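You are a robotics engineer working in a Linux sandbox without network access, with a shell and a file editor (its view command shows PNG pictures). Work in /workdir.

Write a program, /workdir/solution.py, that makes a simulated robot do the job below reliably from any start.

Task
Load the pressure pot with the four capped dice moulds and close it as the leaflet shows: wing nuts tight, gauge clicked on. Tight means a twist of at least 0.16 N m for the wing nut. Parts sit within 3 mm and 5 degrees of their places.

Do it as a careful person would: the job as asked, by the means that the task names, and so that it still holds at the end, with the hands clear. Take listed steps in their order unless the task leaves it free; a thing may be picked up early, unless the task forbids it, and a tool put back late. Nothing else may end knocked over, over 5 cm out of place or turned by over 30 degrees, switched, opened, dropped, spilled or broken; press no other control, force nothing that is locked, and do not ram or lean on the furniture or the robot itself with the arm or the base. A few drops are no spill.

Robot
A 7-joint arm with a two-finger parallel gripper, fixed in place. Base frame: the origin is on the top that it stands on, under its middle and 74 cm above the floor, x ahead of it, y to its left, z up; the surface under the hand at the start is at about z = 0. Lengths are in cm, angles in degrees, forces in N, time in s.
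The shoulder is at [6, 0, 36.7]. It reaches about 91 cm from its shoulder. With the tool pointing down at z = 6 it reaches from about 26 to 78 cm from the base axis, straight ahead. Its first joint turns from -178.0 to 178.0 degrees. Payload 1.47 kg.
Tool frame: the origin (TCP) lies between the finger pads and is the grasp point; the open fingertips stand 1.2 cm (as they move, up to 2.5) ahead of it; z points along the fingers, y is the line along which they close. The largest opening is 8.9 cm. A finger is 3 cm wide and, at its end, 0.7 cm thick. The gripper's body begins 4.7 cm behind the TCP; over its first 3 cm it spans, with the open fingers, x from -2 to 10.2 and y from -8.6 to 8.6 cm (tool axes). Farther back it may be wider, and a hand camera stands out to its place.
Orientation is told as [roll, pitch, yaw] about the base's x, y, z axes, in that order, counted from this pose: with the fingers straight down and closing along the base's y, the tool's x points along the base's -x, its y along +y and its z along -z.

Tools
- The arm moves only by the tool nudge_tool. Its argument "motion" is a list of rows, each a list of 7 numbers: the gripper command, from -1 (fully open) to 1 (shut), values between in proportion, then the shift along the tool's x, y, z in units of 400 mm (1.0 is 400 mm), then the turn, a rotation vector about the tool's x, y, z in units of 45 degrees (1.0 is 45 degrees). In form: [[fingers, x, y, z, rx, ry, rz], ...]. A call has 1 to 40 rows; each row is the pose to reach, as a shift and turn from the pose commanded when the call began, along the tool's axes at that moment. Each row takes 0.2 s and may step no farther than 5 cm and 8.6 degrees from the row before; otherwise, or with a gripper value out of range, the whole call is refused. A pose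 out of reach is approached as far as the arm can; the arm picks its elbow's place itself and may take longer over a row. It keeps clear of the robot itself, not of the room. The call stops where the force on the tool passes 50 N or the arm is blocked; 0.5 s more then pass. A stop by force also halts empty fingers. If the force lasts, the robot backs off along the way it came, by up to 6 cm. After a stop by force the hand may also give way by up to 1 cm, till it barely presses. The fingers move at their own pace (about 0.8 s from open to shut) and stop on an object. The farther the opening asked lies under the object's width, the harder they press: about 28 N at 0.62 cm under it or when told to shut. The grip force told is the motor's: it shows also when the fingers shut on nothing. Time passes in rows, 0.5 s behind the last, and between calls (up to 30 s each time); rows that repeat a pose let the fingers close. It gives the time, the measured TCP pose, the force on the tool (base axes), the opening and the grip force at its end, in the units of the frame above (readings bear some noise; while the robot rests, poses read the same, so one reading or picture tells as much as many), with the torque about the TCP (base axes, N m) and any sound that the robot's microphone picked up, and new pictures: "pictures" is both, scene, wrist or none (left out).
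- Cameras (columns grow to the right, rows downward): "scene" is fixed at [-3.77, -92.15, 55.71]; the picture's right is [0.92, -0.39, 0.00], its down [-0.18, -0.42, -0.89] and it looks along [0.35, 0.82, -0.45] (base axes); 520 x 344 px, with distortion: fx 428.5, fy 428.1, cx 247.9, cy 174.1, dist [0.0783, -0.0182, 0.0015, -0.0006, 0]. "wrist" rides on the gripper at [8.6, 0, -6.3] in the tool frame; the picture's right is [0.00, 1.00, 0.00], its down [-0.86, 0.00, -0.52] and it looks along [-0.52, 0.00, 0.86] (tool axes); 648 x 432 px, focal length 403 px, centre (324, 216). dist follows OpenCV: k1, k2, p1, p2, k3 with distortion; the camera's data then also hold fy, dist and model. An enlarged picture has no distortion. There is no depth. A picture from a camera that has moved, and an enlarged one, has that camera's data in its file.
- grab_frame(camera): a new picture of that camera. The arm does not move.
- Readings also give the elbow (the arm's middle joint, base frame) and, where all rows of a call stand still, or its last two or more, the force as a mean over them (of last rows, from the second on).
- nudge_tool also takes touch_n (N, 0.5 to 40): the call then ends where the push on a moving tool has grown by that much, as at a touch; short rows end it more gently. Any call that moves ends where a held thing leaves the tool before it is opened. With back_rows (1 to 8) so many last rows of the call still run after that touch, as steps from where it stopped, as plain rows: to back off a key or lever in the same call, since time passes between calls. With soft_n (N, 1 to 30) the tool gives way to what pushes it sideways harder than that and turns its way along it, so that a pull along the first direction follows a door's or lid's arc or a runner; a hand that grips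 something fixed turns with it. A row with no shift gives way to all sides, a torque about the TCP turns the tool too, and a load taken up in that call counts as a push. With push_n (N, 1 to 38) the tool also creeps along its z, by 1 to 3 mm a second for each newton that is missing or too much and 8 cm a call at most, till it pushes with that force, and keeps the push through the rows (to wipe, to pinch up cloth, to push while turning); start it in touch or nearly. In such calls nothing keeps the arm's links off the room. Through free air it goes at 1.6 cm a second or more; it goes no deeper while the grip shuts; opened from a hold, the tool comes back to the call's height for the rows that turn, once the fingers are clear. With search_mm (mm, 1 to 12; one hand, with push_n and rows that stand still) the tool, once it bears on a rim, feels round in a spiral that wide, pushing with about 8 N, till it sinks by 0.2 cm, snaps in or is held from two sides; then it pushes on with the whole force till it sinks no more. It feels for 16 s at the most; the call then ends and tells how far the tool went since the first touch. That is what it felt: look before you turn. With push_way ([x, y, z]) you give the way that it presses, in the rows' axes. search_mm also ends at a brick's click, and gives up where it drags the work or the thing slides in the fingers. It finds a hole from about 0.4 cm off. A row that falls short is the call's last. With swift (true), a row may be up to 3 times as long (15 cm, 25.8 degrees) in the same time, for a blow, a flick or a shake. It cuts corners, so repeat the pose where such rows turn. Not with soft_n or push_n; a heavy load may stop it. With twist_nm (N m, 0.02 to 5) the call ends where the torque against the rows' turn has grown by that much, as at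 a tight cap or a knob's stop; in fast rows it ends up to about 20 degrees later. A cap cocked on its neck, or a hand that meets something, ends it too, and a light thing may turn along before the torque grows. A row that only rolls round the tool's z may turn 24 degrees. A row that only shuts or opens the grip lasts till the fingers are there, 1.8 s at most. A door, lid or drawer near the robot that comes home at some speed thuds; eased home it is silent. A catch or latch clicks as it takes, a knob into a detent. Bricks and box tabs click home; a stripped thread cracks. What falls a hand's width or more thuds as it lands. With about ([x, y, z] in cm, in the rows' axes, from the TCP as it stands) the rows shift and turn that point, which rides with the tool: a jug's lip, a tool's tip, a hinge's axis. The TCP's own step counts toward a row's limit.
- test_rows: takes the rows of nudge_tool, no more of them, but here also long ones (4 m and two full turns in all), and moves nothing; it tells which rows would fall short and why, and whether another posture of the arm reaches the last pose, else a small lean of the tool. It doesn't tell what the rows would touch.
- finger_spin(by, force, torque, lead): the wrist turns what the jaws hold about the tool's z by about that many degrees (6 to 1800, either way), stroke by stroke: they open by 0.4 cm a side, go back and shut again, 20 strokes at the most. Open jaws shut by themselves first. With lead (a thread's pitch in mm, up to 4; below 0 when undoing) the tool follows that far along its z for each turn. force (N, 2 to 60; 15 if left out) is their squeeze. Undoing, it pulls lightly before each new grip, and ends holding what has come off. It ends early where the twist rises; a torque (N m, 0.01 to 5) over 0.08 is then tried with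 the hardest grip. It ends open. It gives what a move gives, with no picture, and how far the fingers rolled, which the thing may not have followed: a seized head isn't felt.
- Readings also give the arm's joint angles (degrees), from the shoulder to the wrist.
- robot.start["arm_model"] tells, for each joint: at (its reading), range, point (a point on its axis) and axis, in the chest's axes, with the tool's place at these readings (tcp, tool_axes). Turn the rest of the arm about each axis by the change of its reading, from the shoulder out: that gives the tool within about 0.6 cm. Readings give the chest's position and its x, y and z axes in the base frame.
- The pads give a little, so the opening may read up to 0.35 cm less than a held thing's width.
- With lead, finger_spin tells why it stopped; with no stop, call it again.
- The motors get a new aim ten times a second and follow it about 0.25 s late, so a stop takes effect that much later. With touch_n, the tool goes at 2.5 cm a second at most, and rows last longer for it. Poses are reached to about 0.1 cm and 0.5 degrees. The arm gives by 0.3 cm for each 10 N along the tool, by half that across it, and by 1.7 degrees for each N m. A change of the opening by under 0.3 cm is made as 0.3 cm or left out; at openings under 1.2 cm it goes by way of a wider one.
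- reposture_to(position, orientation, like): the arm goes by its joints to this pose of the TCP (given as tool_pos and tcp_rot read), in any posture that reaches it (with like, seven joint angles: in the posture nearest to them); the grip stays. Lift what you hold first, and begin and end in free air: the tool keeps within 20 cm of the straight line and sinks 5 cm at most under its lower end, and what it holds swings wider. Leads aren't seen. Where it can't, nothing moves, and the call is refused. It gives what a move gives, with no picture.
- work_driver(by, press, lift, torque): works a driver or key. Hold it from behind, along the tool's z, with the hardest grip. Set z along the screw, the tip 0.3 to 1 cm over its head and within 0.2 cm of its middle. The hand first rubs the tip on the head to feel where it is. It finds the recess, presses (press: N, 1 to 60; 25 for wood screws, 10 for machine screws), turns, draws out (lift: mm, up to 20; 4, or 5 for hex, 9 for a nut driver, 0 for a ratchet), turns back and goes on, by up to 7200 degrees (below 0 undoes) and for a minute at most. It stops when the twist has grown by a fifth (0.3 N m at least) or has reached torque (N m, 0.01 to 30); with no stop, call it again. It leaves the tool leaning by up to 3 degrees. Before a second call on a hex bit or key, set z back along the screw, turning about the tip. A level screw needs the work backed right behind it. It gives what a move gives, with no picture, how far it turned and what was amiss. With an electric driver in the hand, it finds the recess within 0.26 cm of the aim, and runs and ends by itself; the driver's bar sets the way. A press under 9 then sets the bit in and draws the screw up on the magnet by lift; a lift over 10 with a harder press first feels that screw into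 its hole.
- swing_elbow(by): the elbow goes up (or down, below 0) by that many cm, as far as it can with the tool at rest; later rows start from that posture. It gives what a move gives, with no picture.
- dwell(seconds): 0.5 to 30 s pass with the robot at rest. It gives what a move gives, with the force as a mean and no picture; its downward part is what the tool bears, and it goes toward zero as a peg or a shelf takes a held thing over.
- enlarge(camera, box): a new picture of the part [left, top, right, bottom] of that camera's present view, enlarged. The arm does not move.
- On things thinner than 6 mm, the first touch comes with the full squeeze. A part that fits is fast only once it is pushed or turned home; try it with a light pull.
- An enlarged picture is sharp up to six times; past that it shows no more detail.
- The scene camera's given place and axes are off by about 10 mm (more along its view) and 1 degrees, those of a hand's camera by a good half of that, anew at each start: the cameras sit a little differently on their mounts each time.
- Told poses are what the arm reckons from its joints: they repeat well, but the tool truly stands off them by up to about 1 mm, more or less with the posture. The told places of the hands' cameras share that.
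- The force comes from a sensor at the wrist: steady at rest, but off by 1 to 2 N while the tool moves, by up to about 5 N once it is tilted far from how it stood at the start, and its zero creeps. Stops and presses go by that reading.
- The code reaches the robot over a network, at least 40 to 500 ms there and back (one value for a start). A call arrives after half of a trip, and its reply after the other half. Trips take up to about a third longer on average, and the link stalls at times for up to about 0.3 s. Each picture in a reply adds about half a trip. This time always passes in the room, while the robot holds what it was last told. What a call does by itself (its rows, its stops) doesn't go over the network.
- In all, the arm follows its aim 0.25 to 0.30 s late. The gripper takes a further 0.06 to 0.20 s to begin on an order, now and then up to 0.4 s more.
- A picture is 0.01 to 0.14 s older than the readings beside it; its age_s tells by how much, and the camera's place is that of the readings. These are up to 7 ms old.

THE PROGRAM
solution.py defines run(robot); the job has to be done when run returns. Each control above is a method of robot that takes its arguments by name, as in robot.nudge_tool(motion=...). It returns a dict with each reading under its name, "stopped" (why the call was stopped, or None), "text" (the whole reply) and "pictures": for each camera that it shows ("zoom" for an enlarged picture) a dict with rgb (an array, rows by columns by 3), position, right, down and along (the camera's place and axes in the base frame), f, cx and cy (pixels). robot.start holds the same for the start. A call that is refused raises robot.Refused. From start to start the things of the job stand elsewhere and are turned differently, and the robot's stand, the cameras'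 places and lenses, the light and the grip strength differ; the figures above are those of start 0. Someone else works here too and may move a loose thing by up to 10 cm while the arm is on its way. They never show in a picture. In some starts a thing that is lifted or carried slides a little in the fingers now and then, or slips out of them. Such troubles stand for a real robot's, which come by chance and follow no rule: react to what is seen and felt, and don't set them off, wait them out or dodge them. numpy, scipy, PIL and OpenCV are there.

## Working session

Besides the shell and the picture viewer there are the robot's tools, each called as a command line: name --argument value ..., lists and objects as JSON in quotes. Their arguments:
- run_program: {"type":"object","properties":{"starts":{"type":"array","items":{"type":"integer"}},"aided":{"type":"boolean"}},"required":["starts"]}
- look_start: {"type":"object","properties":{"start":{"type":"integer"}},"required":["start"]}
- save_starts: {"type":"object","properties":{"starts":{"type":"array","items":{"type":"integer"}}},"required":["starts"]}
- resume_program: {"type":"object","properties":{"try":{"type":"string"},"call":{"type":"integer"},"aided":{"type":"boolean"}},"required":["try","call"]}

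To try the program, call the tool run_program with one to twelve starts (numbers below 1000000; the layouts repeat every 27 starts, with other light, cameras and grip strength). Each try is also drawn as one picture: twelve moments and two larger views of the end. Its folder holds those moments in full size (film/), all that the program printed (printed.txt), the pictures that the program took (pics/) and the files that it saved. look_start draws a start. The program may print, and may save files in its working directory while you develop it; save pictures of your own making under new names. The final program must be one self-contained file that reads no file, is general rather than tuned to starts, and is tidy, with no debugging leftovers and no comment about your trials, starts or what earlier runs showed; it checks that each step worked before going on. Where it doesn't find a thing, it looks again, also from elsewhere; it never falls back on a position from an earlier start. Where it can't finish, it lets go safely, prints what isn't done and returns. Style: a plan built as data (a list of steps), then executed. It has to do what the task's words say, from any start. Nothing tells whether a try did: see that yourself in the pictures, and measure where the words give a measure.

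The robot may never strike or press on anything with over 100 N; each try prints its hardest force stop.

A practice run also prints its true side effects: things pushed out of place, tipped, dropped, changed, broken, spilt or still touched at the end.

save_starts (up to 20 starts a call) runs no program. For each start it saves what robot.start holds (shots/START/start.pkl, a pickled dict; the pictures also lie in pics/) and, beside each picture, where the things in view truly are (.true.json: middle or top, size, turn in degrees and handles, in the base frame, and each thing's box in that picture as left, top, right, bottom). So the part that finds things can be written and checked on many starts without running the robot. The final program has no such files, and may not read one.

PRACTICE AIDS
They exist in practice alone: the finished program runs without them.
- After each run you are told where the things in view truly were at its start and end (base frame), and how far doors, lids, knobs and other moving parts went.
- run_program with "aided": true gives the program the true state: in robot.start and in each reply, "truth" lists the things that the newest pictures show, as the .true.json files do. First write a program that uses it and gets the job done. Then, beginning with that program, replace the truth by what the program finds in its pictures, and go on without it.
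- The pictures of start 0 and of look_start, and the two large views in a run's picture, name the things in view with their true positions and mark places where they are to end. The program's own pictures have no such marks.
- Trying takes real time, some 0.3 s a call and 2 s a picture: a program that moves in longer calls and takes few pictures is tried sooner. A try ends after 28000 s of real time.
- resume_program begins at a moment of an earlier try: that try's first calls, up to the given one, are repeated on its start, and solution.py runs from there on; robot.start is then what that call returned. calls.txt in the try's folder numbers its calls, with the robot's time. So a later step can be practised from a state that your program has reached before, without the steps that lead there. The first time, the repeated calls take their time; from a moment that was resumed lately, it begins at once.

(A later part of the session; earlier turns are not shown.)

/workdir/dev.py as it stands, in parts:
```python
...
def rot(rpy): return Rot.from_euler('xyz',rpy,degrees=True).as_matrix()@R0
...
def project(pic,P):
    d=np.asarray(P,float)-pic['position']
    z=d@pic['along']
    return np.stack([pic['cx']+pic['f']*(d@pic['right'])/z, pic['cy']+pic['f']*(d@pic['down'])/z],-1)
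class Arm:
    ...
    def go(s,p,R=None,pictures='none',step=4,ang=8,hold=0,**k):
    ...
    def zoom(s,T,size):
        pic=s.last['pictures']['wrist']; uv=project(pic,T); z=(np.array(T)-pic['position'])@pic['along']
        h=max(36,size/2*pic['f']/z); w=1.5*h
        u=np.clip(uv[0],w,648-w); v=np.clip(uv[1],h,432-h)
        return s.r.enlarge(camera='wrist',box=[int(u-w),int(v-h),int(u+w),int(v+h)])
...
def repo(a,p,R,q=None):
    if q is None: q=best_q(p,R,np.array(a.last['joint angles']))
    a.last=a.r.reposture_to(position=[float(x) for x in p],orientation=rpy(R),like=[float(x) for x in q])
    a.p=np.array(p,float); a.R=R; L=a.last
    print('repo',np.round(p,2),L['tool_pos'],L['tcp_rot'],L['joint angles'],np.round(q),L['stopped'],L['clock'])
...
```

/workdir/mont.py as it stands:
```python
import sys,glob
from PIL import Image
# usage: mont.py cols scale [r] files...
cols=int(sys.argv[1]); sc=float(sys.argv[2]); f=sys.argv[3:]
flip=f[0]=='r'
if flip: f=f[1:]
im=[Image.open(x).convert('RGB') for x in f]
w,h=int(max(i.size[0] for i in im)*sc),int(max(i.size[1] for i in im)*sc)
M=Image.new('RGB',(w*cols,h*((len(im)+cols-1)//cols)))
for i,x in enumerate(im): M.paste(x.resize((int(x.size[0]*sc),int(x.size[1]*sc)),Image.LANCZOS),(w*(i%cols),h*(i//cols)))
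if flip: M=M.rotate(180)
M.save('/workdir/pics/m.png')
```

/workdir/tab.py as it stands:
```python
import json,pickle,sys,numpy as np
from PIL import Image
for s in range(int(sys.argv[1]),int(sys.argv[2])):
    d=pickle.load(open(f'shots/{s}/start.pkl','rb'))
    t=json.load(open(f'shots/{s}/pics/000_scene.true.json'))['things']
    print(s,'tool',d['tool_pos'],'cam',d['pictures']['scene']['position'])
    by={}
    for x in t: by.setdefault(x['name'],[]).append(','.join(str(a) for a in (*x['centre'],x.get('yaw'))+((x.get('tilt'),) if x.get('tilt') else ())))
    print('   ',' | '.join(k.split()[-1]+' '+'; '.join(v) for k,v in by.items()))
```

View /workdir/pics/m.png

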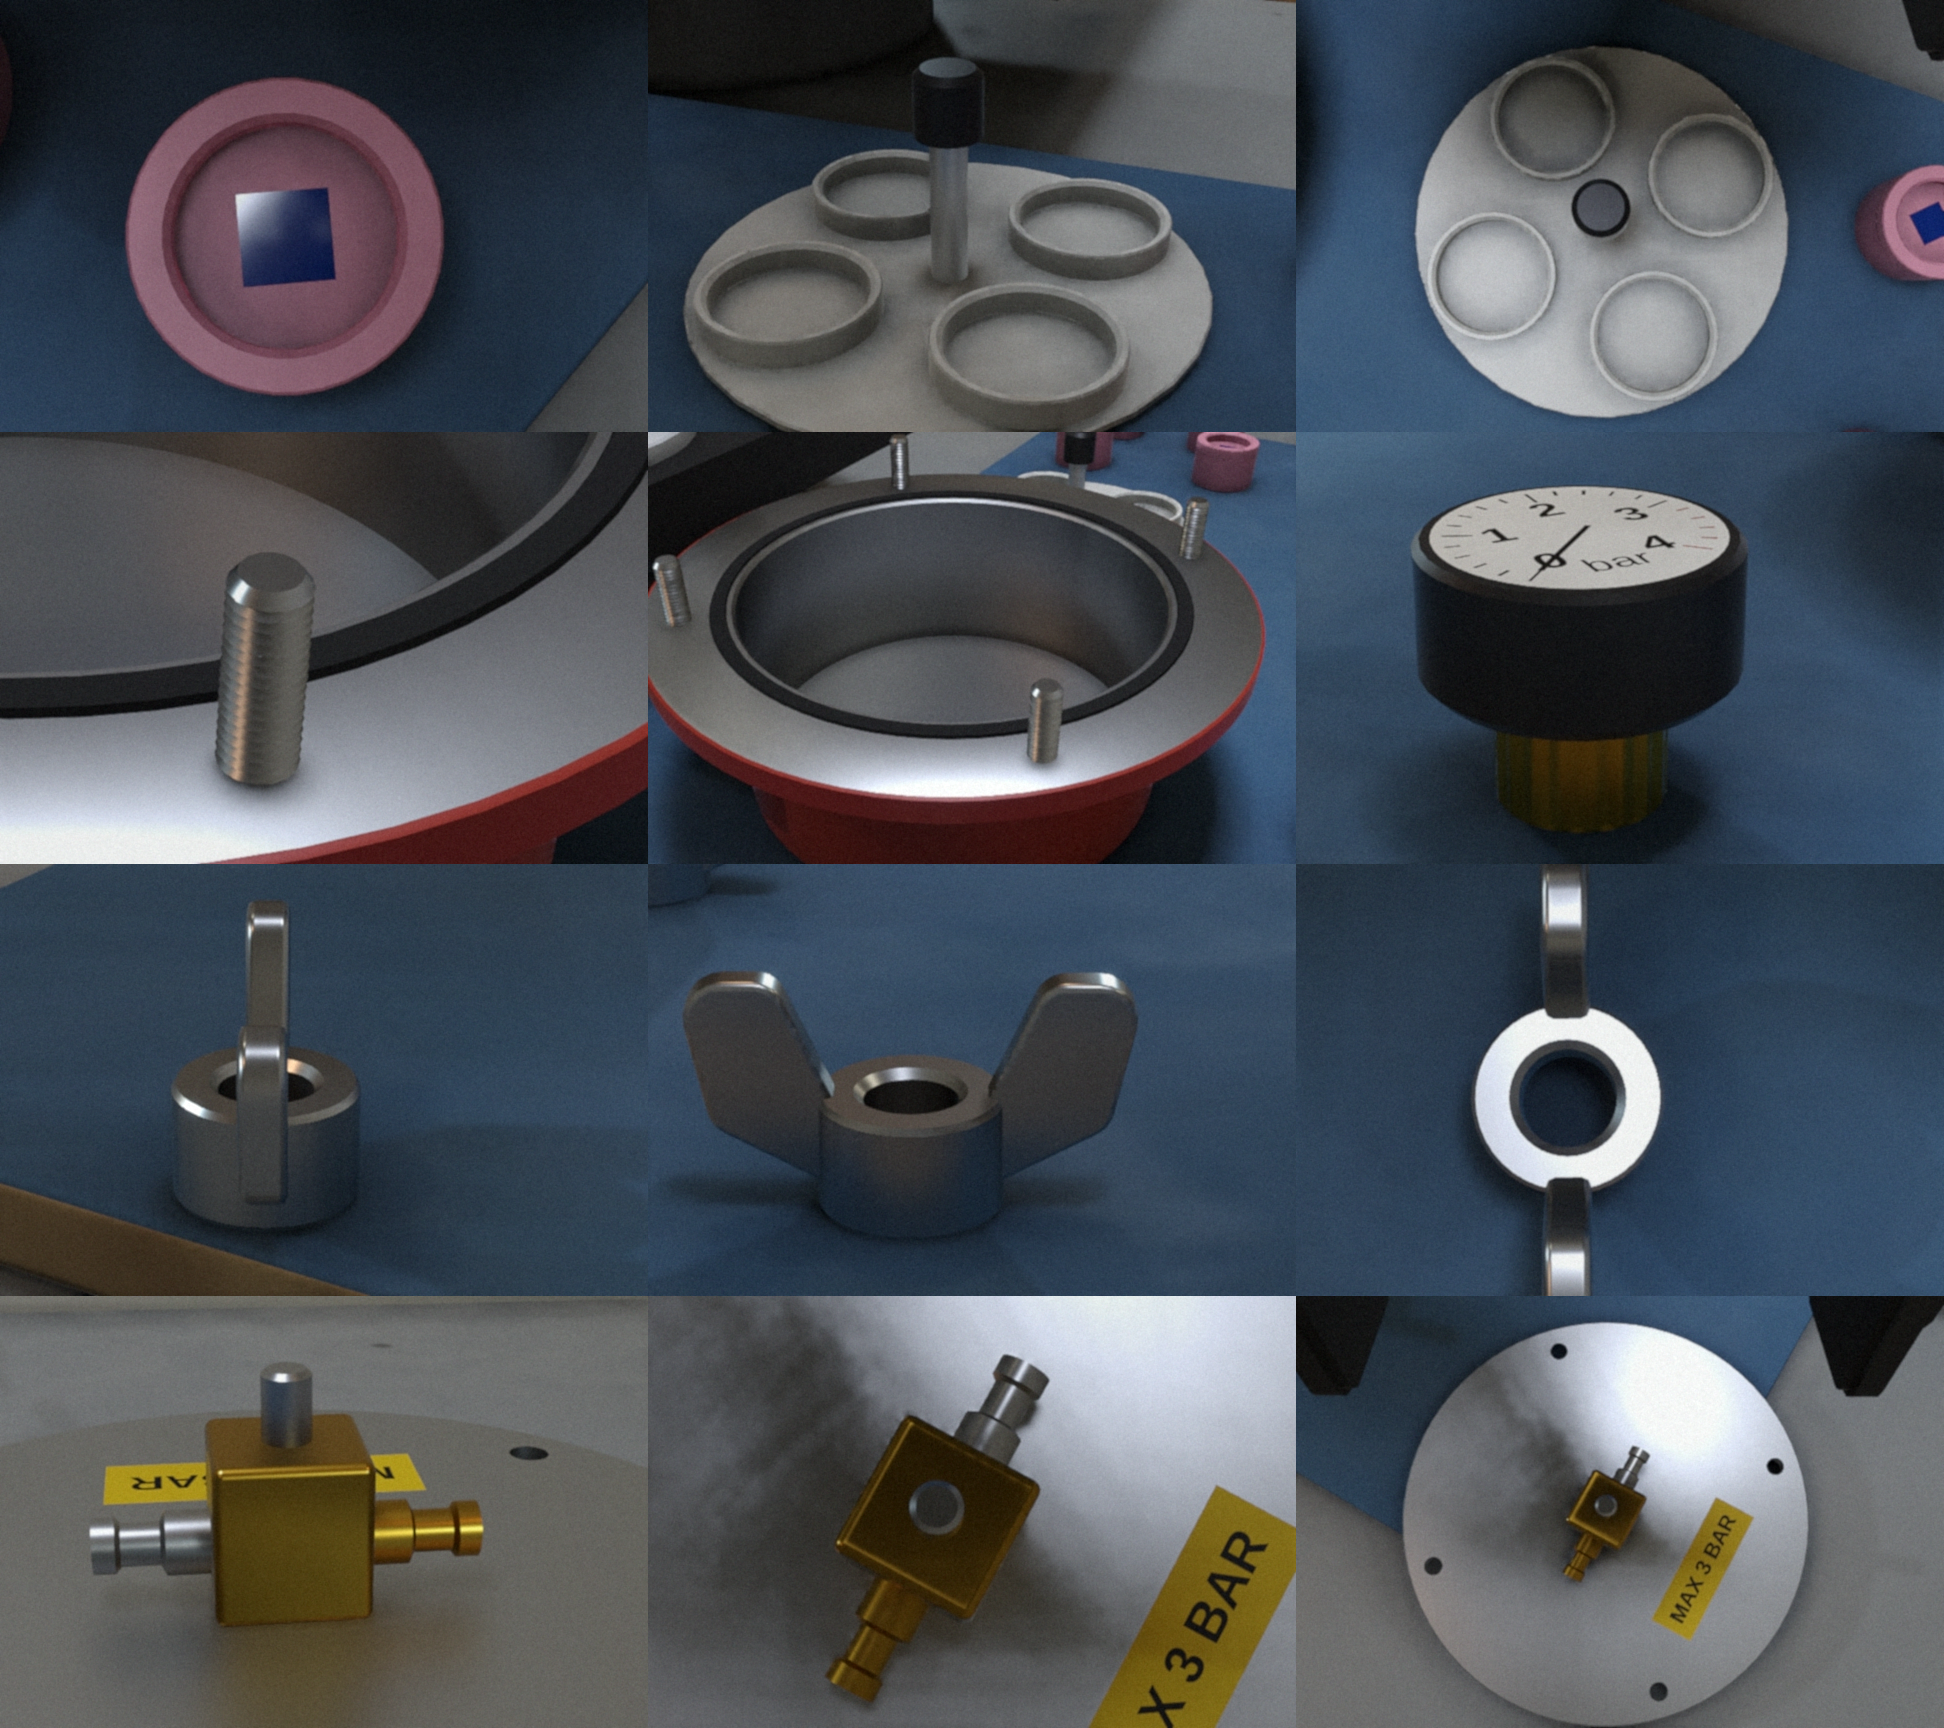

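```bash
cd /workdir; P=runs/006_start0/pics; python3 mont.py 2 1 $P/001_zoom.png $P/062_zoom.png $P/038_wrist.png $P/050_wrist.png
```

```text
(no output)
```

View /workdir/pics/m.png

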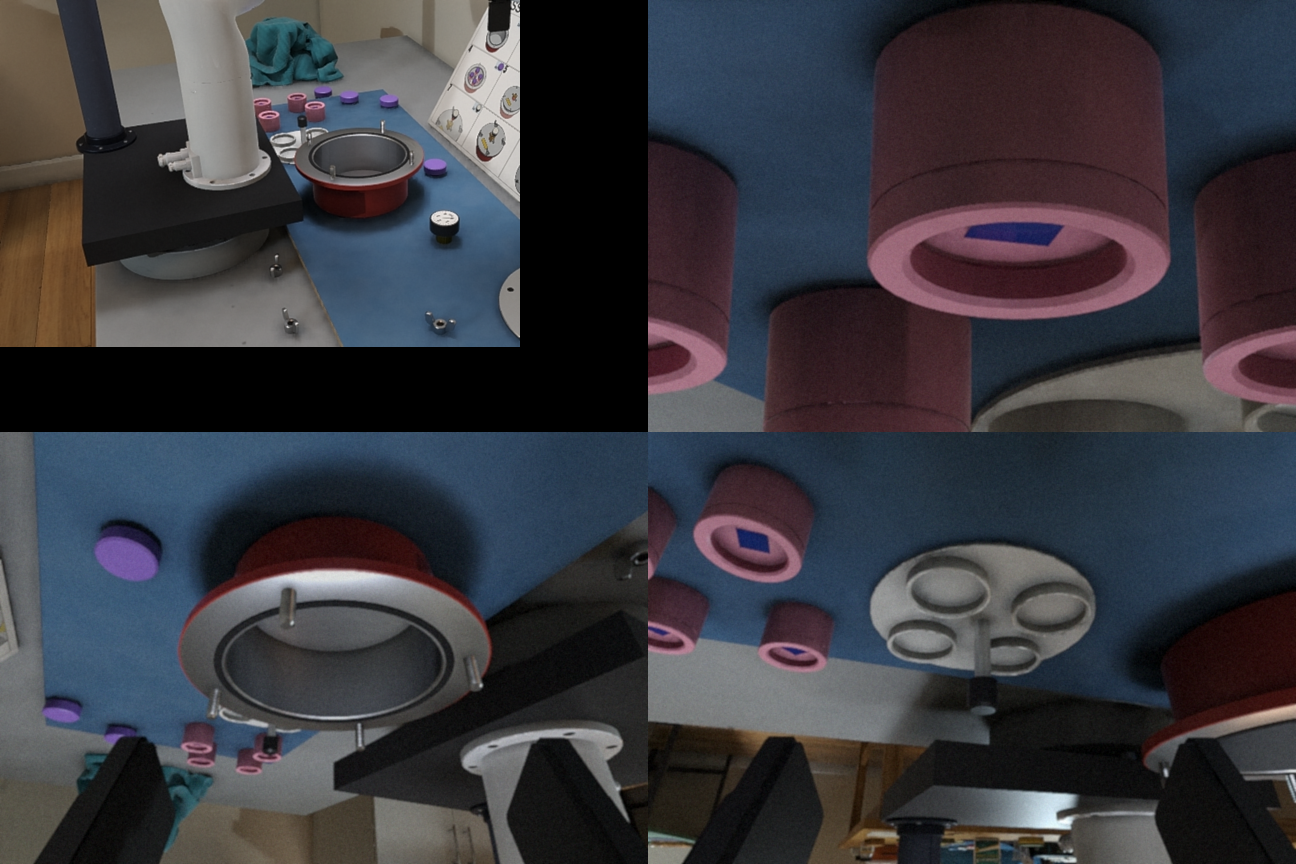

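```bash
cd /workdir; cat > meas.py <<'E'
import json,numpy as np,cv2
from PIL import Image
np.set_printoptions(precision=2,suppress=True,linewidth=200)
def load(f):
    d=json.load(open(f+'.json')); d={k:(np.array(v) if isinstance(v,list) else v) for k,v in d.items()}
    d['rgb']=np.array(Image.open(f+'.png').convert('RGB')); return d
def ray(p,u,v):
    x,y=(u-p['cx'])/p['f'],(v-p['cy'])/p.get('fy',p['f'])
    if 'dist' in p: x,y=cv2.undistortPoints(np.array([[[x,y]]]),np.eye(3),np.array(p['dist']))[0,0]
    return p['along']+x*p['right']+y*p['down']
def onz(p,u,v,z):
    r=ray(p,u,v); return p['position']+r*(z-p['position'][2])/r[2]
def over(p,u,v,xy):
    r=ray(p,u,v); t=(np.array(xy)-p['position'][:2])@r[:2]/(r[:2]@r[:2]); return p['position']+r*t
if __name__=='__main__':
    P='runs/006_start0/pics/'
    p=load(P+'001_zoom')
    print('plate',onz(p,302,201,10),onz(p,84,246,10),onz(p,82,127,10),onz(p,106,140,10), over(p,302,221,onz(p,302,201,10)[:2]))
    p=load(P+'038_wrist'); print(onz(p,335,359,10),over(p,335,329,onz(p,335,359,10)[:2]))
    p=load(P+'050_wrist'); print(onz(p,880-648,822-432,10),over(p,930-648,745-432,onz(p,880-648,822-432,10)[:2]),onz(p,1280-648,808-432,10))
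    p=load('shots/9/pics/000_scene'); print(onz(p,218,185,10),onz(p,135,220,10),onz(p,110,133,10))
E
python3 meas.py; python3 -c "
import cv2
a=cv2.imread('shots/9/pics/000_scene.png');b=cv2.imread('shots/8/pics/000_scene.png')
cv2.imwrite('pics/m.png',cv2.resize(cv2.hconcat([a,b]),None,fx=1.8,fy=1.8,interpolation=cv2.INTER_CUBIC))"
```

```text
plate [ 11.83 -17.09  10.  ] [-13.94 -16.92  10.  ] [-14.6   18.82  10.  ] [-11.17  12.25  10.  ] [ 11.6  -17.04   6.97]
[12.21 22.03 10.  ] [12.17 22.    6.26]
[-14.69  20.61  10.  ] [-13.23  14.71  -0.48] [ 13.21 -15.9   10.  ]
[ 11.74 -14.08  10.  ] [-13.15 -14.16  10.  ] [-11.61  19.03  10.  ]
```

View /workdir/pics/m.png

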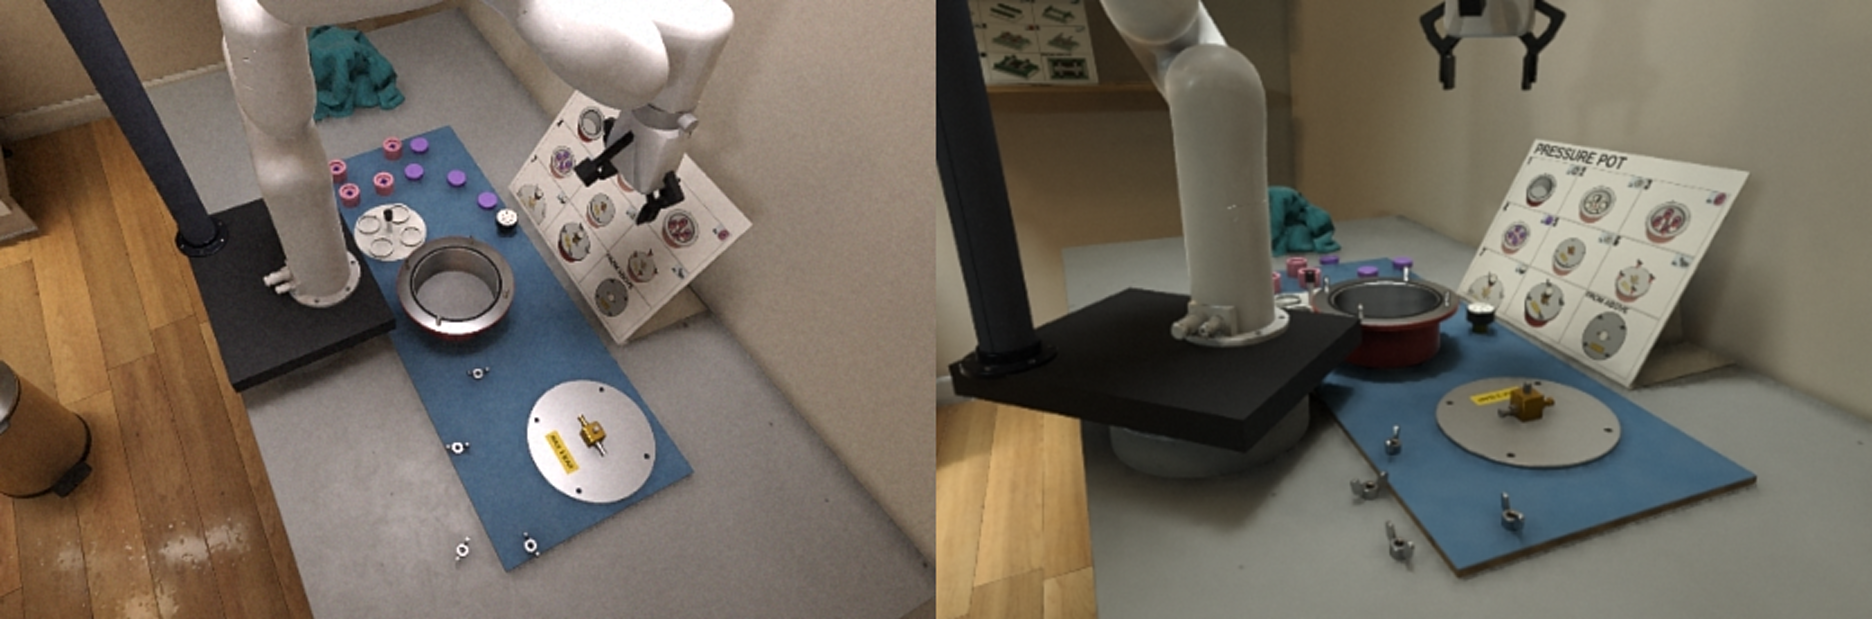

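```bash
cd /workdir
cat > solution.py <<'E'
import sys; sys.path.insert(0,'/workdir')
from dev import *
def szoom(robot,a,T,size):
    pic=robot.start['pictures']['scene']; uv=project(pic,T); z=(np.array(T)-pic['position'])@pic['along']
    h=size/2*pic['f']/z; w=1.5*h
    robot.enlarge(camera='scene',box=[int(uv[0]-w),int(uv[1]-h),int(uv[0]+w),int(uv[1]+h)])
def run(robot):
    a=Arm(robot)
    c=robot.start['pictures']['scene']['position']; P=np.array([22,-42,22.])
    d=c-(P+[0,0,5]); az=np.degrees(np.arctan2(d[1],d[0])); el=np.degrees(np.arcsin(d[2]/np.linalg.norm(d)))
    # tool x toward the camera, tool z square to the view
    B=rot([0,el,az+180])
    for name,R in (('back',rot([0,-el,az])),('side',B@Rot.from_euler('z',-90,degrees=True).as_matrix())):
        repo(a,P,R)
        for g in ((-1,0,0.6) if name=='back' else (0,)):
            a.g=g; a.go(P,R,hold=6)
            szoom(robot,a,P-5*R[:,2]+(0 if name=='back' else 3)*R[:,0],18)
        if name=='side': szoom(robot,a,P-12*R[:,2],36)
    # fingertip touch on the table
    repo(a,[30,-25,15],rot([0,0,130]))
    for g in (-1,-0.3,0,0.3,0.6,1):
        a.g=g; a.go([28,-26,5],hold=6,pictures='wrist')
        r=a.go([28,-26,1.5],step=0.15,touch_n=3)
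    a.go([28,-26,15])
    # cap
    a.g=0.3; a.go([37.5,39.5,25],rot([0,0,200])); a.g=-0.3; a.go([37.5,39.5,4.2],hold=2); a.g=0.25; a.go(a.p,hold=5)
    a.go([37.5,39.5,12],pictures='wrist'); a.zoom([37.5,39.5,9.8],5)
    a.go([37.5,39.5,25]); repo(a,P,rot([0,-el-25,az])); szoom(robot,a,P+1*a.R[:,2],8)
E
```

```text
(no output)
```

run_program --starts '[0]'

```text
start 0: the program ran to its end; ended at 84 s after 33 calls; force stops 0; side effects: pot cap0 is still touched; picture: runs/007_start0/film.png
truly, at the start (base frame, cm): mould carrier middle [22.5, 21.0, 4.2], turned -90.0 degrees; dice mould middle [18.5, 39.5, 2.5], turned 90.0 degrees; mould cap middle [37.5, 39.5, 1.9], turned 90.0 degrees; dice mould middle [18.5, 32.1, 2.5], turned 90.0 degrees; mould cap middle [33.7, 46.9, 0.9], turned 66.0 degrees; dice mould middle [26.0, 39.5, 2.5], turned 90.0 degrees; mould cap middle [44.7, 34.1, 1.9], turned -40.0 degrees; dice mould middle [28.2, 33.4, 2.5], turned 135.0 degrees; mould cap middle [41.1, 2.6, 1.9], turned -138.0 degrees; pot cover middle [42.8, -37.9, 3.5], turned 91.0 degrees; wing nut middle [9.1, -14.2, 1.1], turned 66.0 degrees; wing nut middle [24.7, -34.6, 2.1], turned -49.0 degrees; wing nut middle [8.3, -26.2, 1.1], turned 103.0 degrees; wing nut middle [20.4, -42.9, 2.1], turned -58.0 degrees; pressure gauge middle [33.6, -17.0, 2.9], turned 106.0 degrees; pressure pot middle [26.5, 0.0, 6.0], turned -90.0 degrees
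truly, at the end (base frame, cm): mould carrier middle [22.5, 21.0, 4.2], turned -90.0 degrees; dice mould middle [18.5, 39.5, 2.5], turned 90.0 degrees; mould cap middle [21.2, -43.7, 20.7], turned 141.0 degrees; dice mould middle [18.5, 32.1, 2.5], turned 90.0 degrees; mould cap middle [33.7, 46.9, 0.9], turned 66.0 degrees; dice mould middle [26.0, 39.5, 2.5], turned 90.0 degrees; mould cap middle [44.7, 34.1, 1.9], turned -40.0 degrees; dice mould middle [28.2, 33.4, 2.5], turned 135.0 degrees; pot cover middle [42.8, -37.9, 3.5], turned 91.0 degrees; wing nut middle [9.1, -14.2, 1.1], turned 66.0 degrees; wing nut middle [24.7, -34.6, 2.1], turned -49.0 degrees; wing nut middle [8.3, -26.2, 1.1], turned 103.0 degrees; wing nut middle [20.4, -42.9, 2.1], turned -58.0 degrees; pressure gauge middle [33.6, -17.0, 2.9], turned 106.0 degrees
axes: [[1.0, 0.0, 0.0], [0.0, 1.0, 0.0], [0.0, 0.0, 1.0]]
stopped in row 12: the force on the tool changed by as much as was asked; the commanded pose now lies on the row's line, as far along as the tool got
go [ 28 -26   5] [28.06, -25.96, 4.95] [0.0, 0.0, 130.1] [-29.1, 20.4, -13.8, 152.3, 31.2, 9.2, -23.0] [0.0, 0.4, -0.1] 1.8
!! clock: 57.4
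tool_pos: [28.04, -25.99, 3.55]
tcp_rot: [0.0, 0.0, 130.2]
contact_force: [0.1, 0.2, 0.2]
torque: [-0.02, 0.02, 0.02]
gripper_width: 1.8
grip_force: 0.1
joint angles: [-33.0, 23.6, -9.4, 151.1, 34.0, 6.7, -25.6]
elbow: [19.41, -9.7, 61.49]
joints allow a turn about the tool's z of: [230.0, -230.0]
chest position: [0.01, 0.0, 36.69]
chest axes: [[1.0, 0.0, 0.0], [0.0, 1.0, 0.0], [0.0, 0.0, 1.0]]
stopped in row 12: the force on the tool changed by as much as was asked; the commanded pose now lies on the row's line, as far along as the tool got
go [ 28 -26   5] [27.97, -25.94, 5.01] [0.0, 0.0, 130.1] [-29.1, 20.2, -13.9, 152.4, 31.1, 9.3, -23.1] [0.3, -0.1, 0.0] 0.0
!! clock: 63.3
tool_pos: [27.96, -25.98, 3.46]
tcp_rot: [0.0, 0.0, 130.2]
contact_force: [-0.1, -0.1, 0.0]
torque: [0.03, -0.01, 0.0]
gripper_width: 0.0
grip_force: 22.0
joint angles: [-33.3, 23.7, -9.1, 151.2, 34.2, 6.5, -25.9]
elbow: [19.39, -9.8, 61.38]
joints allow a turn about the tool's z of: [230.0, -230.0]
chest position: [0.01, 0.0, 36.69]
chest axes: [[1.0, 0.0, 0.0], [0.0, 1.0, 0.0], [0.0, 0.0, 1.0]]
stopped in row 12: the force on the tool changed by as much as was asked; the commanded pose now lies on the row's line, as far along as the tool got
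go [ 28 -26  15] [28.02, -26.06, 14.96] [0.0, 0.1, 130.1] [-13.1, -4.1, -37.5, 155.3, -5.3, 27.9, 3.9] [-0.3, -0.5, -0.4] 0.0
go [37.5 39.5 25. ] [37.75, 39.49, 24.98] [0.2, -0.1, -160.2] [35.3, 12.5, 16.8, 115.3, -4.6, 53.1, 34.8] [0.1, 0.2, 0.1] 3.08
go [37.5 39.5  4.2] [37.69, 39.45, 4.17] [0.1, 0.0, -160.2] [40.2, 37.8, 10.1, 118.2, -14.9, 25.2, 42.0] [0.0, 0.0, 0.0] 5.8
go [37.5 39.5  4.2] [37.68, 39.46, 4.2] [0.1, 0.0, -160.2] [40.2, 37.8, 10.2, 118.2, -14.8, 25.2, 42.0] [0.0, 0.0, 0.1] 3.88
go [37.5 39.5 12. ] [37.75, 39.38, 11.95] [0.1, 0.0, -160.2] [37.4, 26.6, 13.8, 120.1, -11.0, 34.5, 39.1] [0.5, 0.5, 0.0] 3.88
go [37.5 39.5 25. ] [37.7, 39.43, 25.0] [0.0, -0.1, -160.2] [34.9, 12.3, 17.2, 115.6, -4.5, 52.9, 34.7] [0.0, 0.5, -0.1] 3.88
repo [ 22. -42.  22.] [21.97, -41.98, 22.0] [-0.1, -51.8, -117.2] [28.1, 11.9, -83.7, 145.4, -79.7, 34.0, -46.1] [ 29.  13. -84. 145. -79.  33. -46.] None 82.8
```

```bash
cd /workdir; P=runs/007_start0/pics; ls $P/*.png | xargs -n1 basename | tr '\n' ' '; grep -A5 '^!!' runs/007_start0/printed.txt | grep -E 'tool_pos|width' | paste - - ; python3 mont.py 3 1.2 $P/*zoom.png
```

```text
000_scene.png 000_wrist.png 004_zoom.png 007_zoom.png 009_zoom.png 013_zoom.png 014_zoom.png 017_wrist.png 020_wrist.png 023_wrist.png 026_wrist.png 029_wrist.png 032_wrist.png 041_wrist.png 042_zoom.png 046_zoom.png tool_pos: [28.05, -26.0, 2.22]	gripper_width: 8.88
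tool_pos: [27.96, -25.97, 3.15]	gripper_width: 5.8
tool_pos: [27.99, -26.04, 3.37]	gripper_width: 4.44
tool_pos: [27.99, -26.0, 3.5]	gripper_width: 3.12
tool_pos: [28.04, -25.99, 3.55]	gripper_width: 1.8
tool_pos: [27.96, -25.98, 3.46]	gripper_width: 0.0
```

View /workdir/pics/m.png

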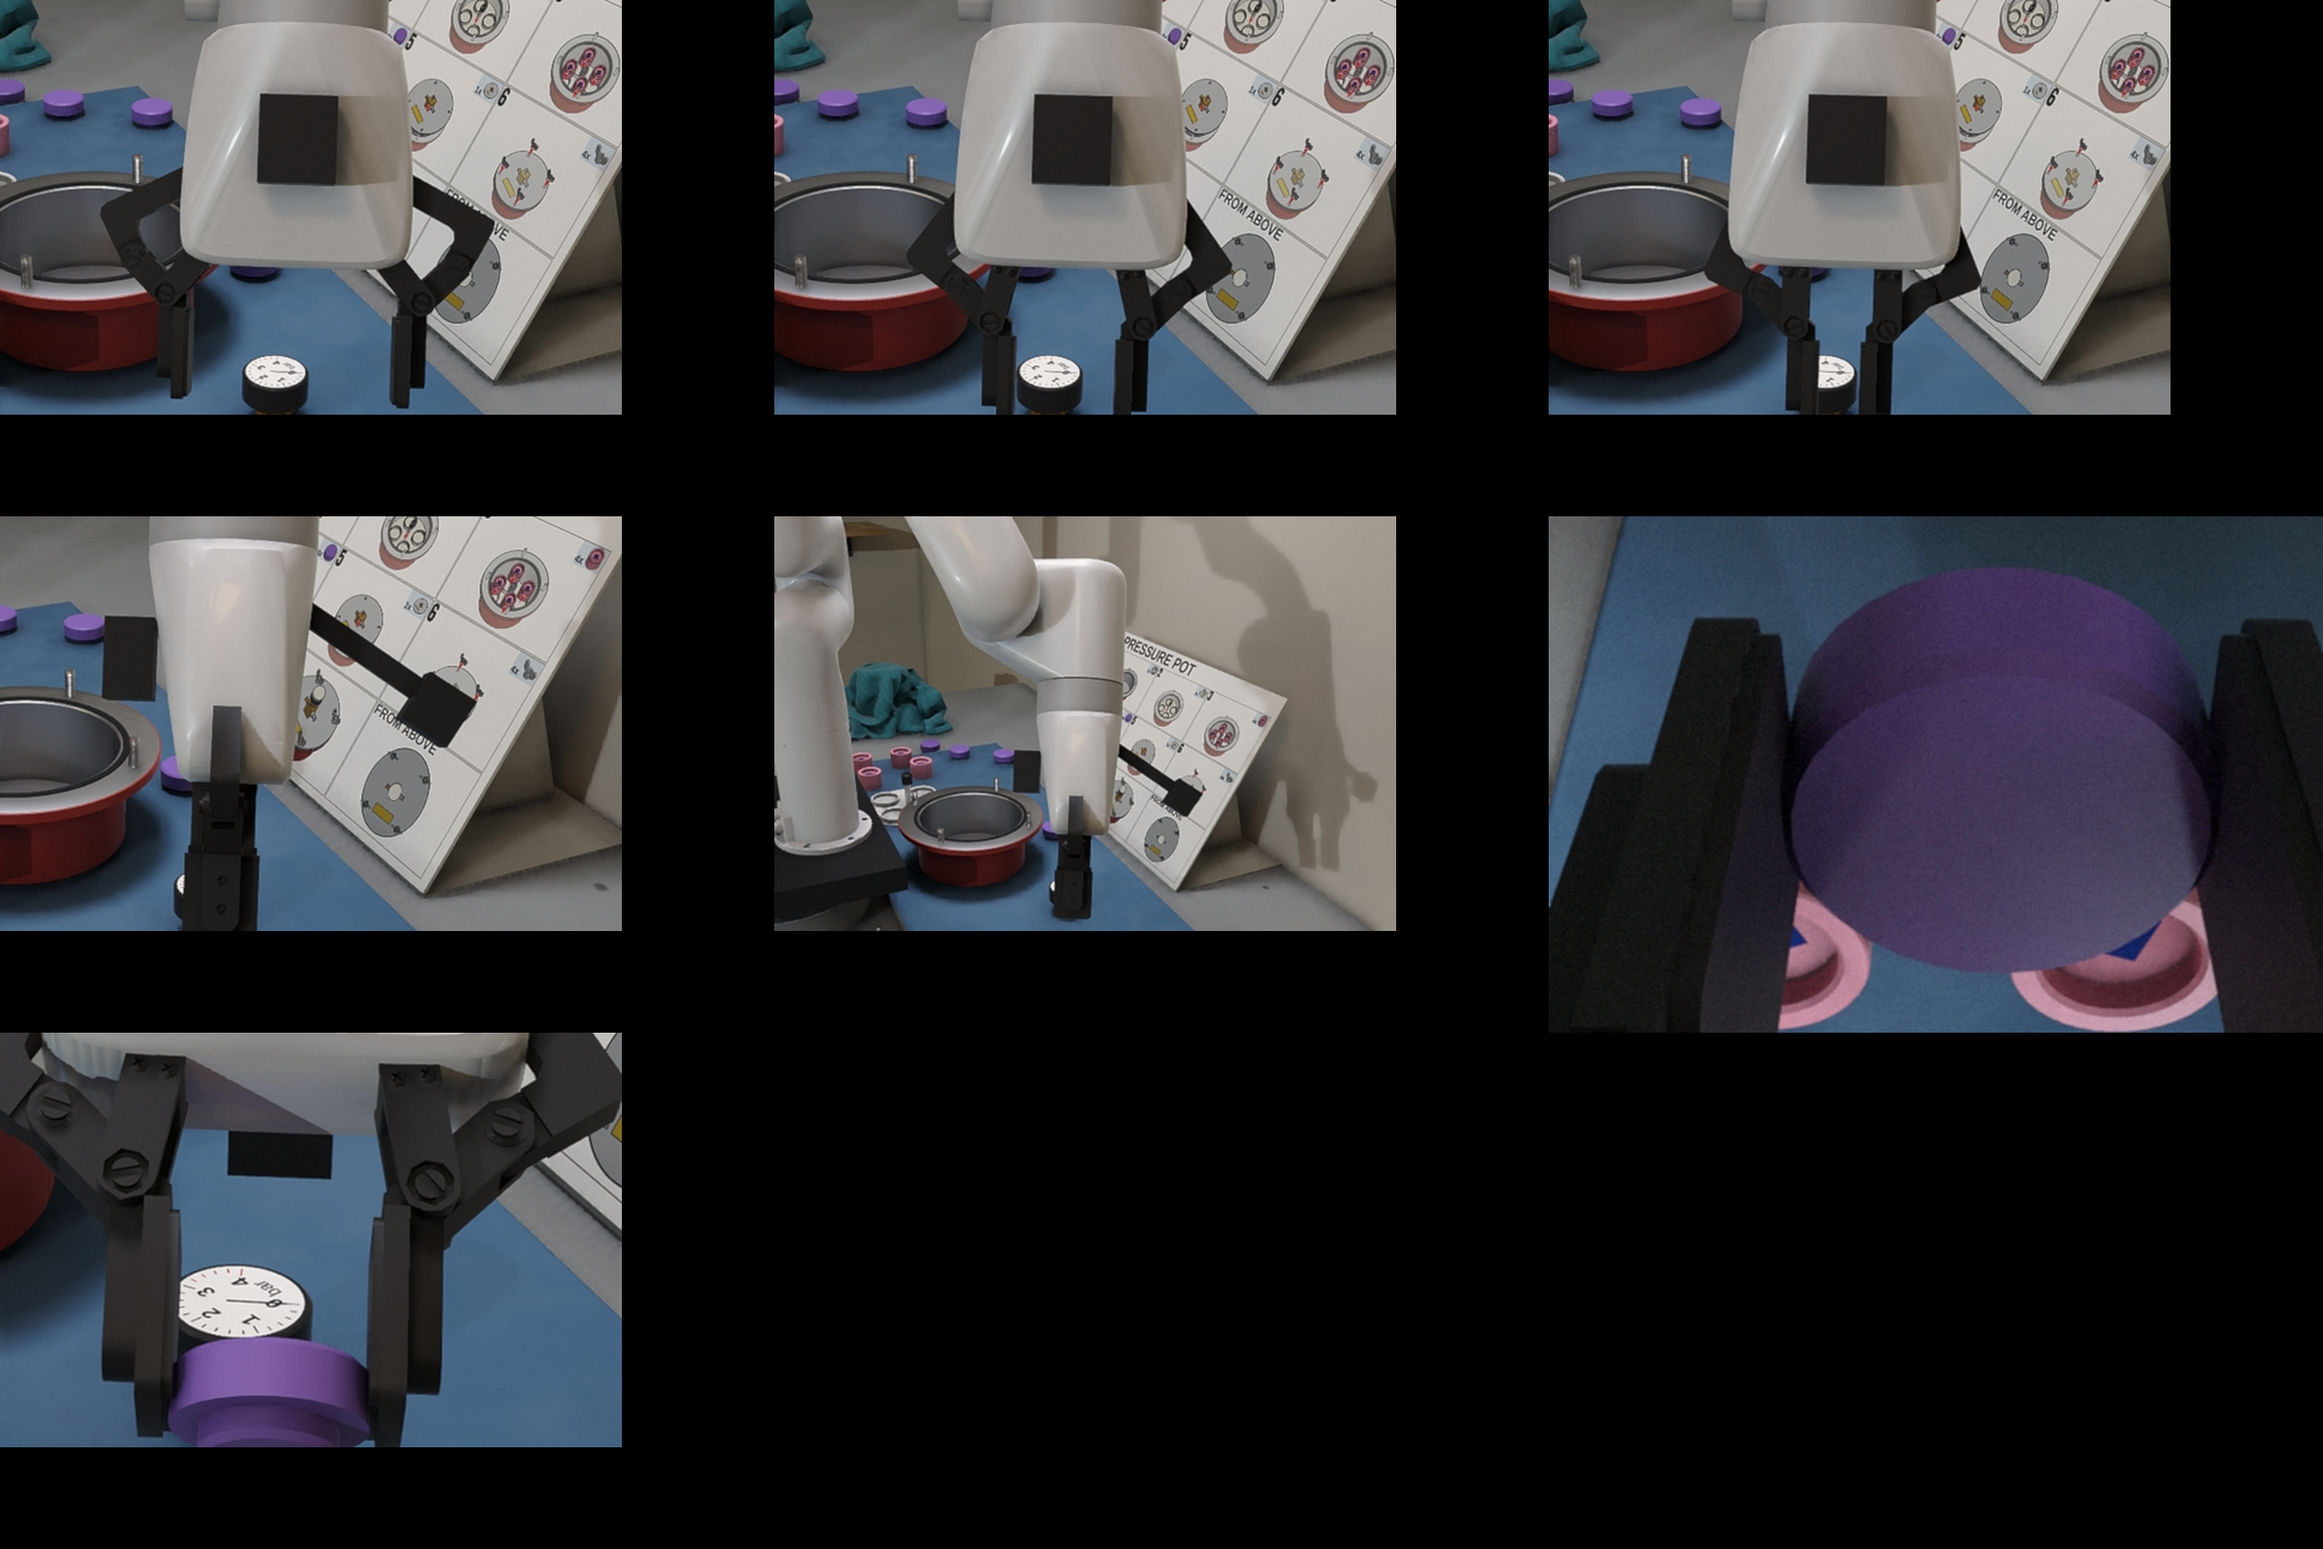

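```bash
cd /workdir
cat > cal0.py <<'E'
from meas import *
from scipy.optimize import least_squares
from scipy.spatial.transform import Rotation as Rot
from scipy.ndimage import map_coordinates
P='runs/006_start0/pics/'
def cam(p,m):
    A=np.stack([p['right'],p['down'],p['along']],1); return p['position']+A@m[:3],A@Rot.from_rotvec(m[3:]).as_matrix()
def proj(p,m,X):
    c,A=cam(p,m); d=(X-c)@A; return np.stack([p['cx']+p['f']*d[:,0]/d[:,2],p['cy']+p['f']*d[:,1]/d[:,2]],1)
def fixed(n,m):
    p=load(P+n); c,A=cam(p,m); p.update(position=c,right=A[:,0],down=A[:,1],along=A[:,2]); return p
def F(col,row,u,v): return (648*(col+1)-1-u+.5, 432*(row+1)-1-v+.5)   # montage (turned) -> picture
if __name__=='__main__':
    # hand-picked points of known things
    obs=[('056_zoom',F(0,0,285,236.5),(26,39.5,4.0)),('017_zoom',F(2,2,1567,1097),(24.7,-34.6,2.1)),
     ('022_zoom',F(1,2,910,1090),(24.7,-34.6,2.1)),('028_zoom',F(0,2,266,1081),(20.4,-42.9,2.1)),
     ('033_zoom',F(2,1,1579,536),(33.6,-17,4.8)),('006_zoom',F(1,3,936,1507),(42.8,-37.9,5.9)),('011_zoom',F(0,3,286,1369),(42.8,-37.9,5.9)),
     ('046_zoom',F(2,0,1601,207.5),(22.5,21,7.4)),('051_zoom',F(1,0,948,68),(22.5,21,7.4)),('062_zoom',(1019-648,258),(26,39.5,4.0))]
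    V=[load(P+n) for n,_,_ in obs]
    def res(m): return np.concatenate([(proj(v,m,np.array([X]))[0]-uv)/v['f']*20 for v,(_,uv,X) in zip(V,obs)]+[m[3:]*2,m[:3]*0.03])
    r=least_squares(res,np.zeros(6)); print(r.x[:3],np.degrees(r.x[3:]),res(r.x)); m=r.x; np.save('m0.npy',m)
    def rad(n,cr,uv,z,c): 
        X=onz(fixed(n,m),*F(*cr,*uv),z); return round(float(np.linalg.norm(X[:2]-c)),2)
    def hz(n,cr,uv,c): return round(float(over(fixed(n,m),*F(*cr,*uv),c)[2]),2)
    def dia(n,cr,a,b,z):
        p=fixed(n,m); A,B=onz(p,*F(*cr,*a),z),onz(p,*F(*cr,*b),z); return round(float(np.linalg.norm(A-B)),2),(A+B)/2
    print('mould',dia('056_zoom',(0,0),(126,236),(444,236),4),dia('056_zoom',(0,0),(162,236),(408,236),4),dia('056_zoom',(0,0),(176,236),(396,236),3.85))
    print('square',[onz(fixed('056_zoom',m),*F(0,0,*x),3.3) for x in((236,194),(328,187),(335,279),(244,286))])
    print('carrier',dia('046_zoom',(2,0),(1416,232),(1788,232),1.3),dia('046_zoom',(2,0),(1430,275),(1556,275),2.1),dia('046_zoom',(2,0),(1436,275),(1550,275),2.1),dia('046_zoom',(2,0),(1572,207),(1630,207),7.3))
    print('nut',dia('017_zoom',(2,2),(1474,1097),(1661,1097),2.1),dia('017_zoom',(2,2),(1510,1097),(1626,1097),2.1),dia('017_zoom',(2,2),(1542,920),(1587,920),3.1))
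    p=fixed('022_zoom',m); ax=np.array([np.cos(np.radians(-49)),np.sin(np.radians(-49)),0]); n=np.cross([0,0,1],ax); c=np.array([24.7,-34.6,1])
    if n@(p['position']-c)<0: n=-n
    for uv in((822,1177),(712,1125),(684,1015),(695,988),(770,985),(825,1095),(1002,1175),(1112,1125),(1137,1015),(1125,988),(1050,985),(993,1095)):
        r=ray(p,*F(1,2,*uv)); X=p['position']+r*((c+0.2*n-p['position'])@n)/(r@n); print('  wing',round((X-c)@ax,2),round(X[2]-1,2),end='')
    print()
    print('holes',[onz(fixed('005_zoom',m),*F(2,3,*x),1.5)-[42.8,-37.9,0] for x in((1559,1351),(1775,1466),(1659,1691),(1433,1566))],dia('005_zoom',(2,3),(1424,1566),(1442,1566),1.5))
    print('label',[onz(fixed('005_zoom',m),*F(2,3,*x),1.5)-[42.8,-37.9,0] for x in((1716,1498),(1753,1518),(1690,1639),(1653,1619))])
    print('block',[onz(fixed('006_zoom',m),*F(1,3,*x),4.5)-[42.8,-37.9,0] for x in((907,1414),(1041,1483),(971,1619),(836,1548))],dia('006_zoom',(1,3),(909,1507),(963,1507),5.8))
    p=fixed('011_zoom',m)
    for uv in((217,1470),(372,1465),(219,1626),(372,1617)):
        r=ray(p,*F(0,3,*uv)); print('  blk',p['position']+r*(41.3-p['position'][0])/r[0],end='')
    for uv in((90,1520),(90,1574),(483,1501),(483,1555),(528,1453)):
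        r=ray(p,*F(0,3,*uv)); print('  pipe',p['position']+r*(42.8-p['position'][0])/r[0],end='')
    print()
    p=fixed('040_zoom',m); q=fixed('039_zoom',m)
    def tri(*a):
        M=np.zeros((3,3)); b=np.zeros(3)
        for p,uv in a:
            r=ray(p,*uv); r/=np.linalg.norm(r); Q=np.eye(3)-np.outer(r,r); M+=Q; b+=Q@p['position']
        return np.linalg.solve(M,b)
    for uv in((1045,686),(666,562),(899,436),(1196,502)): print('stud',onz(q,*F(1,1,*uv),10.9)-[26.5,0,0],end='')
    s=onz(p,*F(0,1,269,574),10.9); print('\n',s,hz('040_zoom',(0,1),(258,762),s[:2]))
E
python3 cal0.py
```

```text
[-0.27  0.25  0.31] [ 0.1  -0.74  0.56] [-0.03  0.1   0.03 -0.08 -0.01 -0.02  0.05 -0.06  0.03 -0.06  0.   -0.03 -0.05 -0.01  0.    0.05  0.03 -0.02 -0.05  0.13  0.   -0.03  0.02 -0.01  0.01  0.01]
mould (4.08, array([26.07, 39.53,  4.  ])) (3.16, array([26.07, 39.53,  4.  ])) (2.85, array([26.06, 39.53,  3.85]))
square [array([26.04, 38.64,  3.3 ]), array([25.19, 39.53,  3.3 ]), array([26.08, 40.38,  3.3 ]), array([26.92, 39.5 ,  3.3 ])]
carrier (14.48, array([22.78, 21.1 ,  1.3 ])) (4.71, array([25.74, 17.8 ,  2.1 ])) (4.26, array([25.74, 17.8 ,  2.1 ])) (1.77, array([22.53, 21.01,  7.3 ]))
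nut (1.68, array([ 24.68, -34.53,   2.1 ])) (1.04, array([ 24.69, -34.53,   2.1 ])) (0.38, array([ 23.75, -33.41,   3.1 ]))
  wing 0.83 0.34  wing 1.82 0.88  wing 2.02 1.97  wing 1.91 2.22  wing 1.24 2.25  wing 0.78 1.17  wing -0.84 0.34  wing -1.84 0.85  wing -2.04 1.94  wing -1.92 2.2  wing -1.25 2.23  wing -0.75 1.16
holes [array([-6.56,  6.41,  1.5 ]), array([6.36, 6.6 , 1.5 ]), array([ 6.57, -6.33,  1.5 ]), array([-6.4 , -6.56,  1.5 ])] (0.91, array([ 36.4 , -44.46,   1.5 ]))
label [array([4.47, 3.59, 1.5 ]), array([6.63, 3.61, 1.5 ]), array([ 6.71, -3.35,  1.5 ]), array([ 4.61, -3.4 ,  1.5 ])]
block [array([-1.41,  1.37,  4.5 ]), array([1.32, 1.47, 4.5 ]), array([ 1.42, -1.28,  4.5 ]), array([-1.3 , -1.36,  4.5 ])] (0.91, array([ 42.78, -37.86,   5.8 ]))
  blk [ 41.3  -36.54   4.69]  blk [ 41.3  -39.15   4.65]  blk [ 41.3  -36.46   1.73]  blk [ 41.3  -39.17   1.73]  pipe [ 42.8  -34.24   3.22]  pipe [ 42.8  -34.16   2.13]  pipe [ 42.8  -41.45   3.21]  pipe [ 42.8  -41.5    2.09]  pipe [ 42.8  -42.24   4.13]
stud [ 6.34 -6.34 10.9 ]stud [-6.6  -6.23 10.9 ]stud [-6.57  6.8  10.9 ]stud [ 6.45  6.23 10.9 ]
 [32.87 -6.33 10.9 ] 8.66
```

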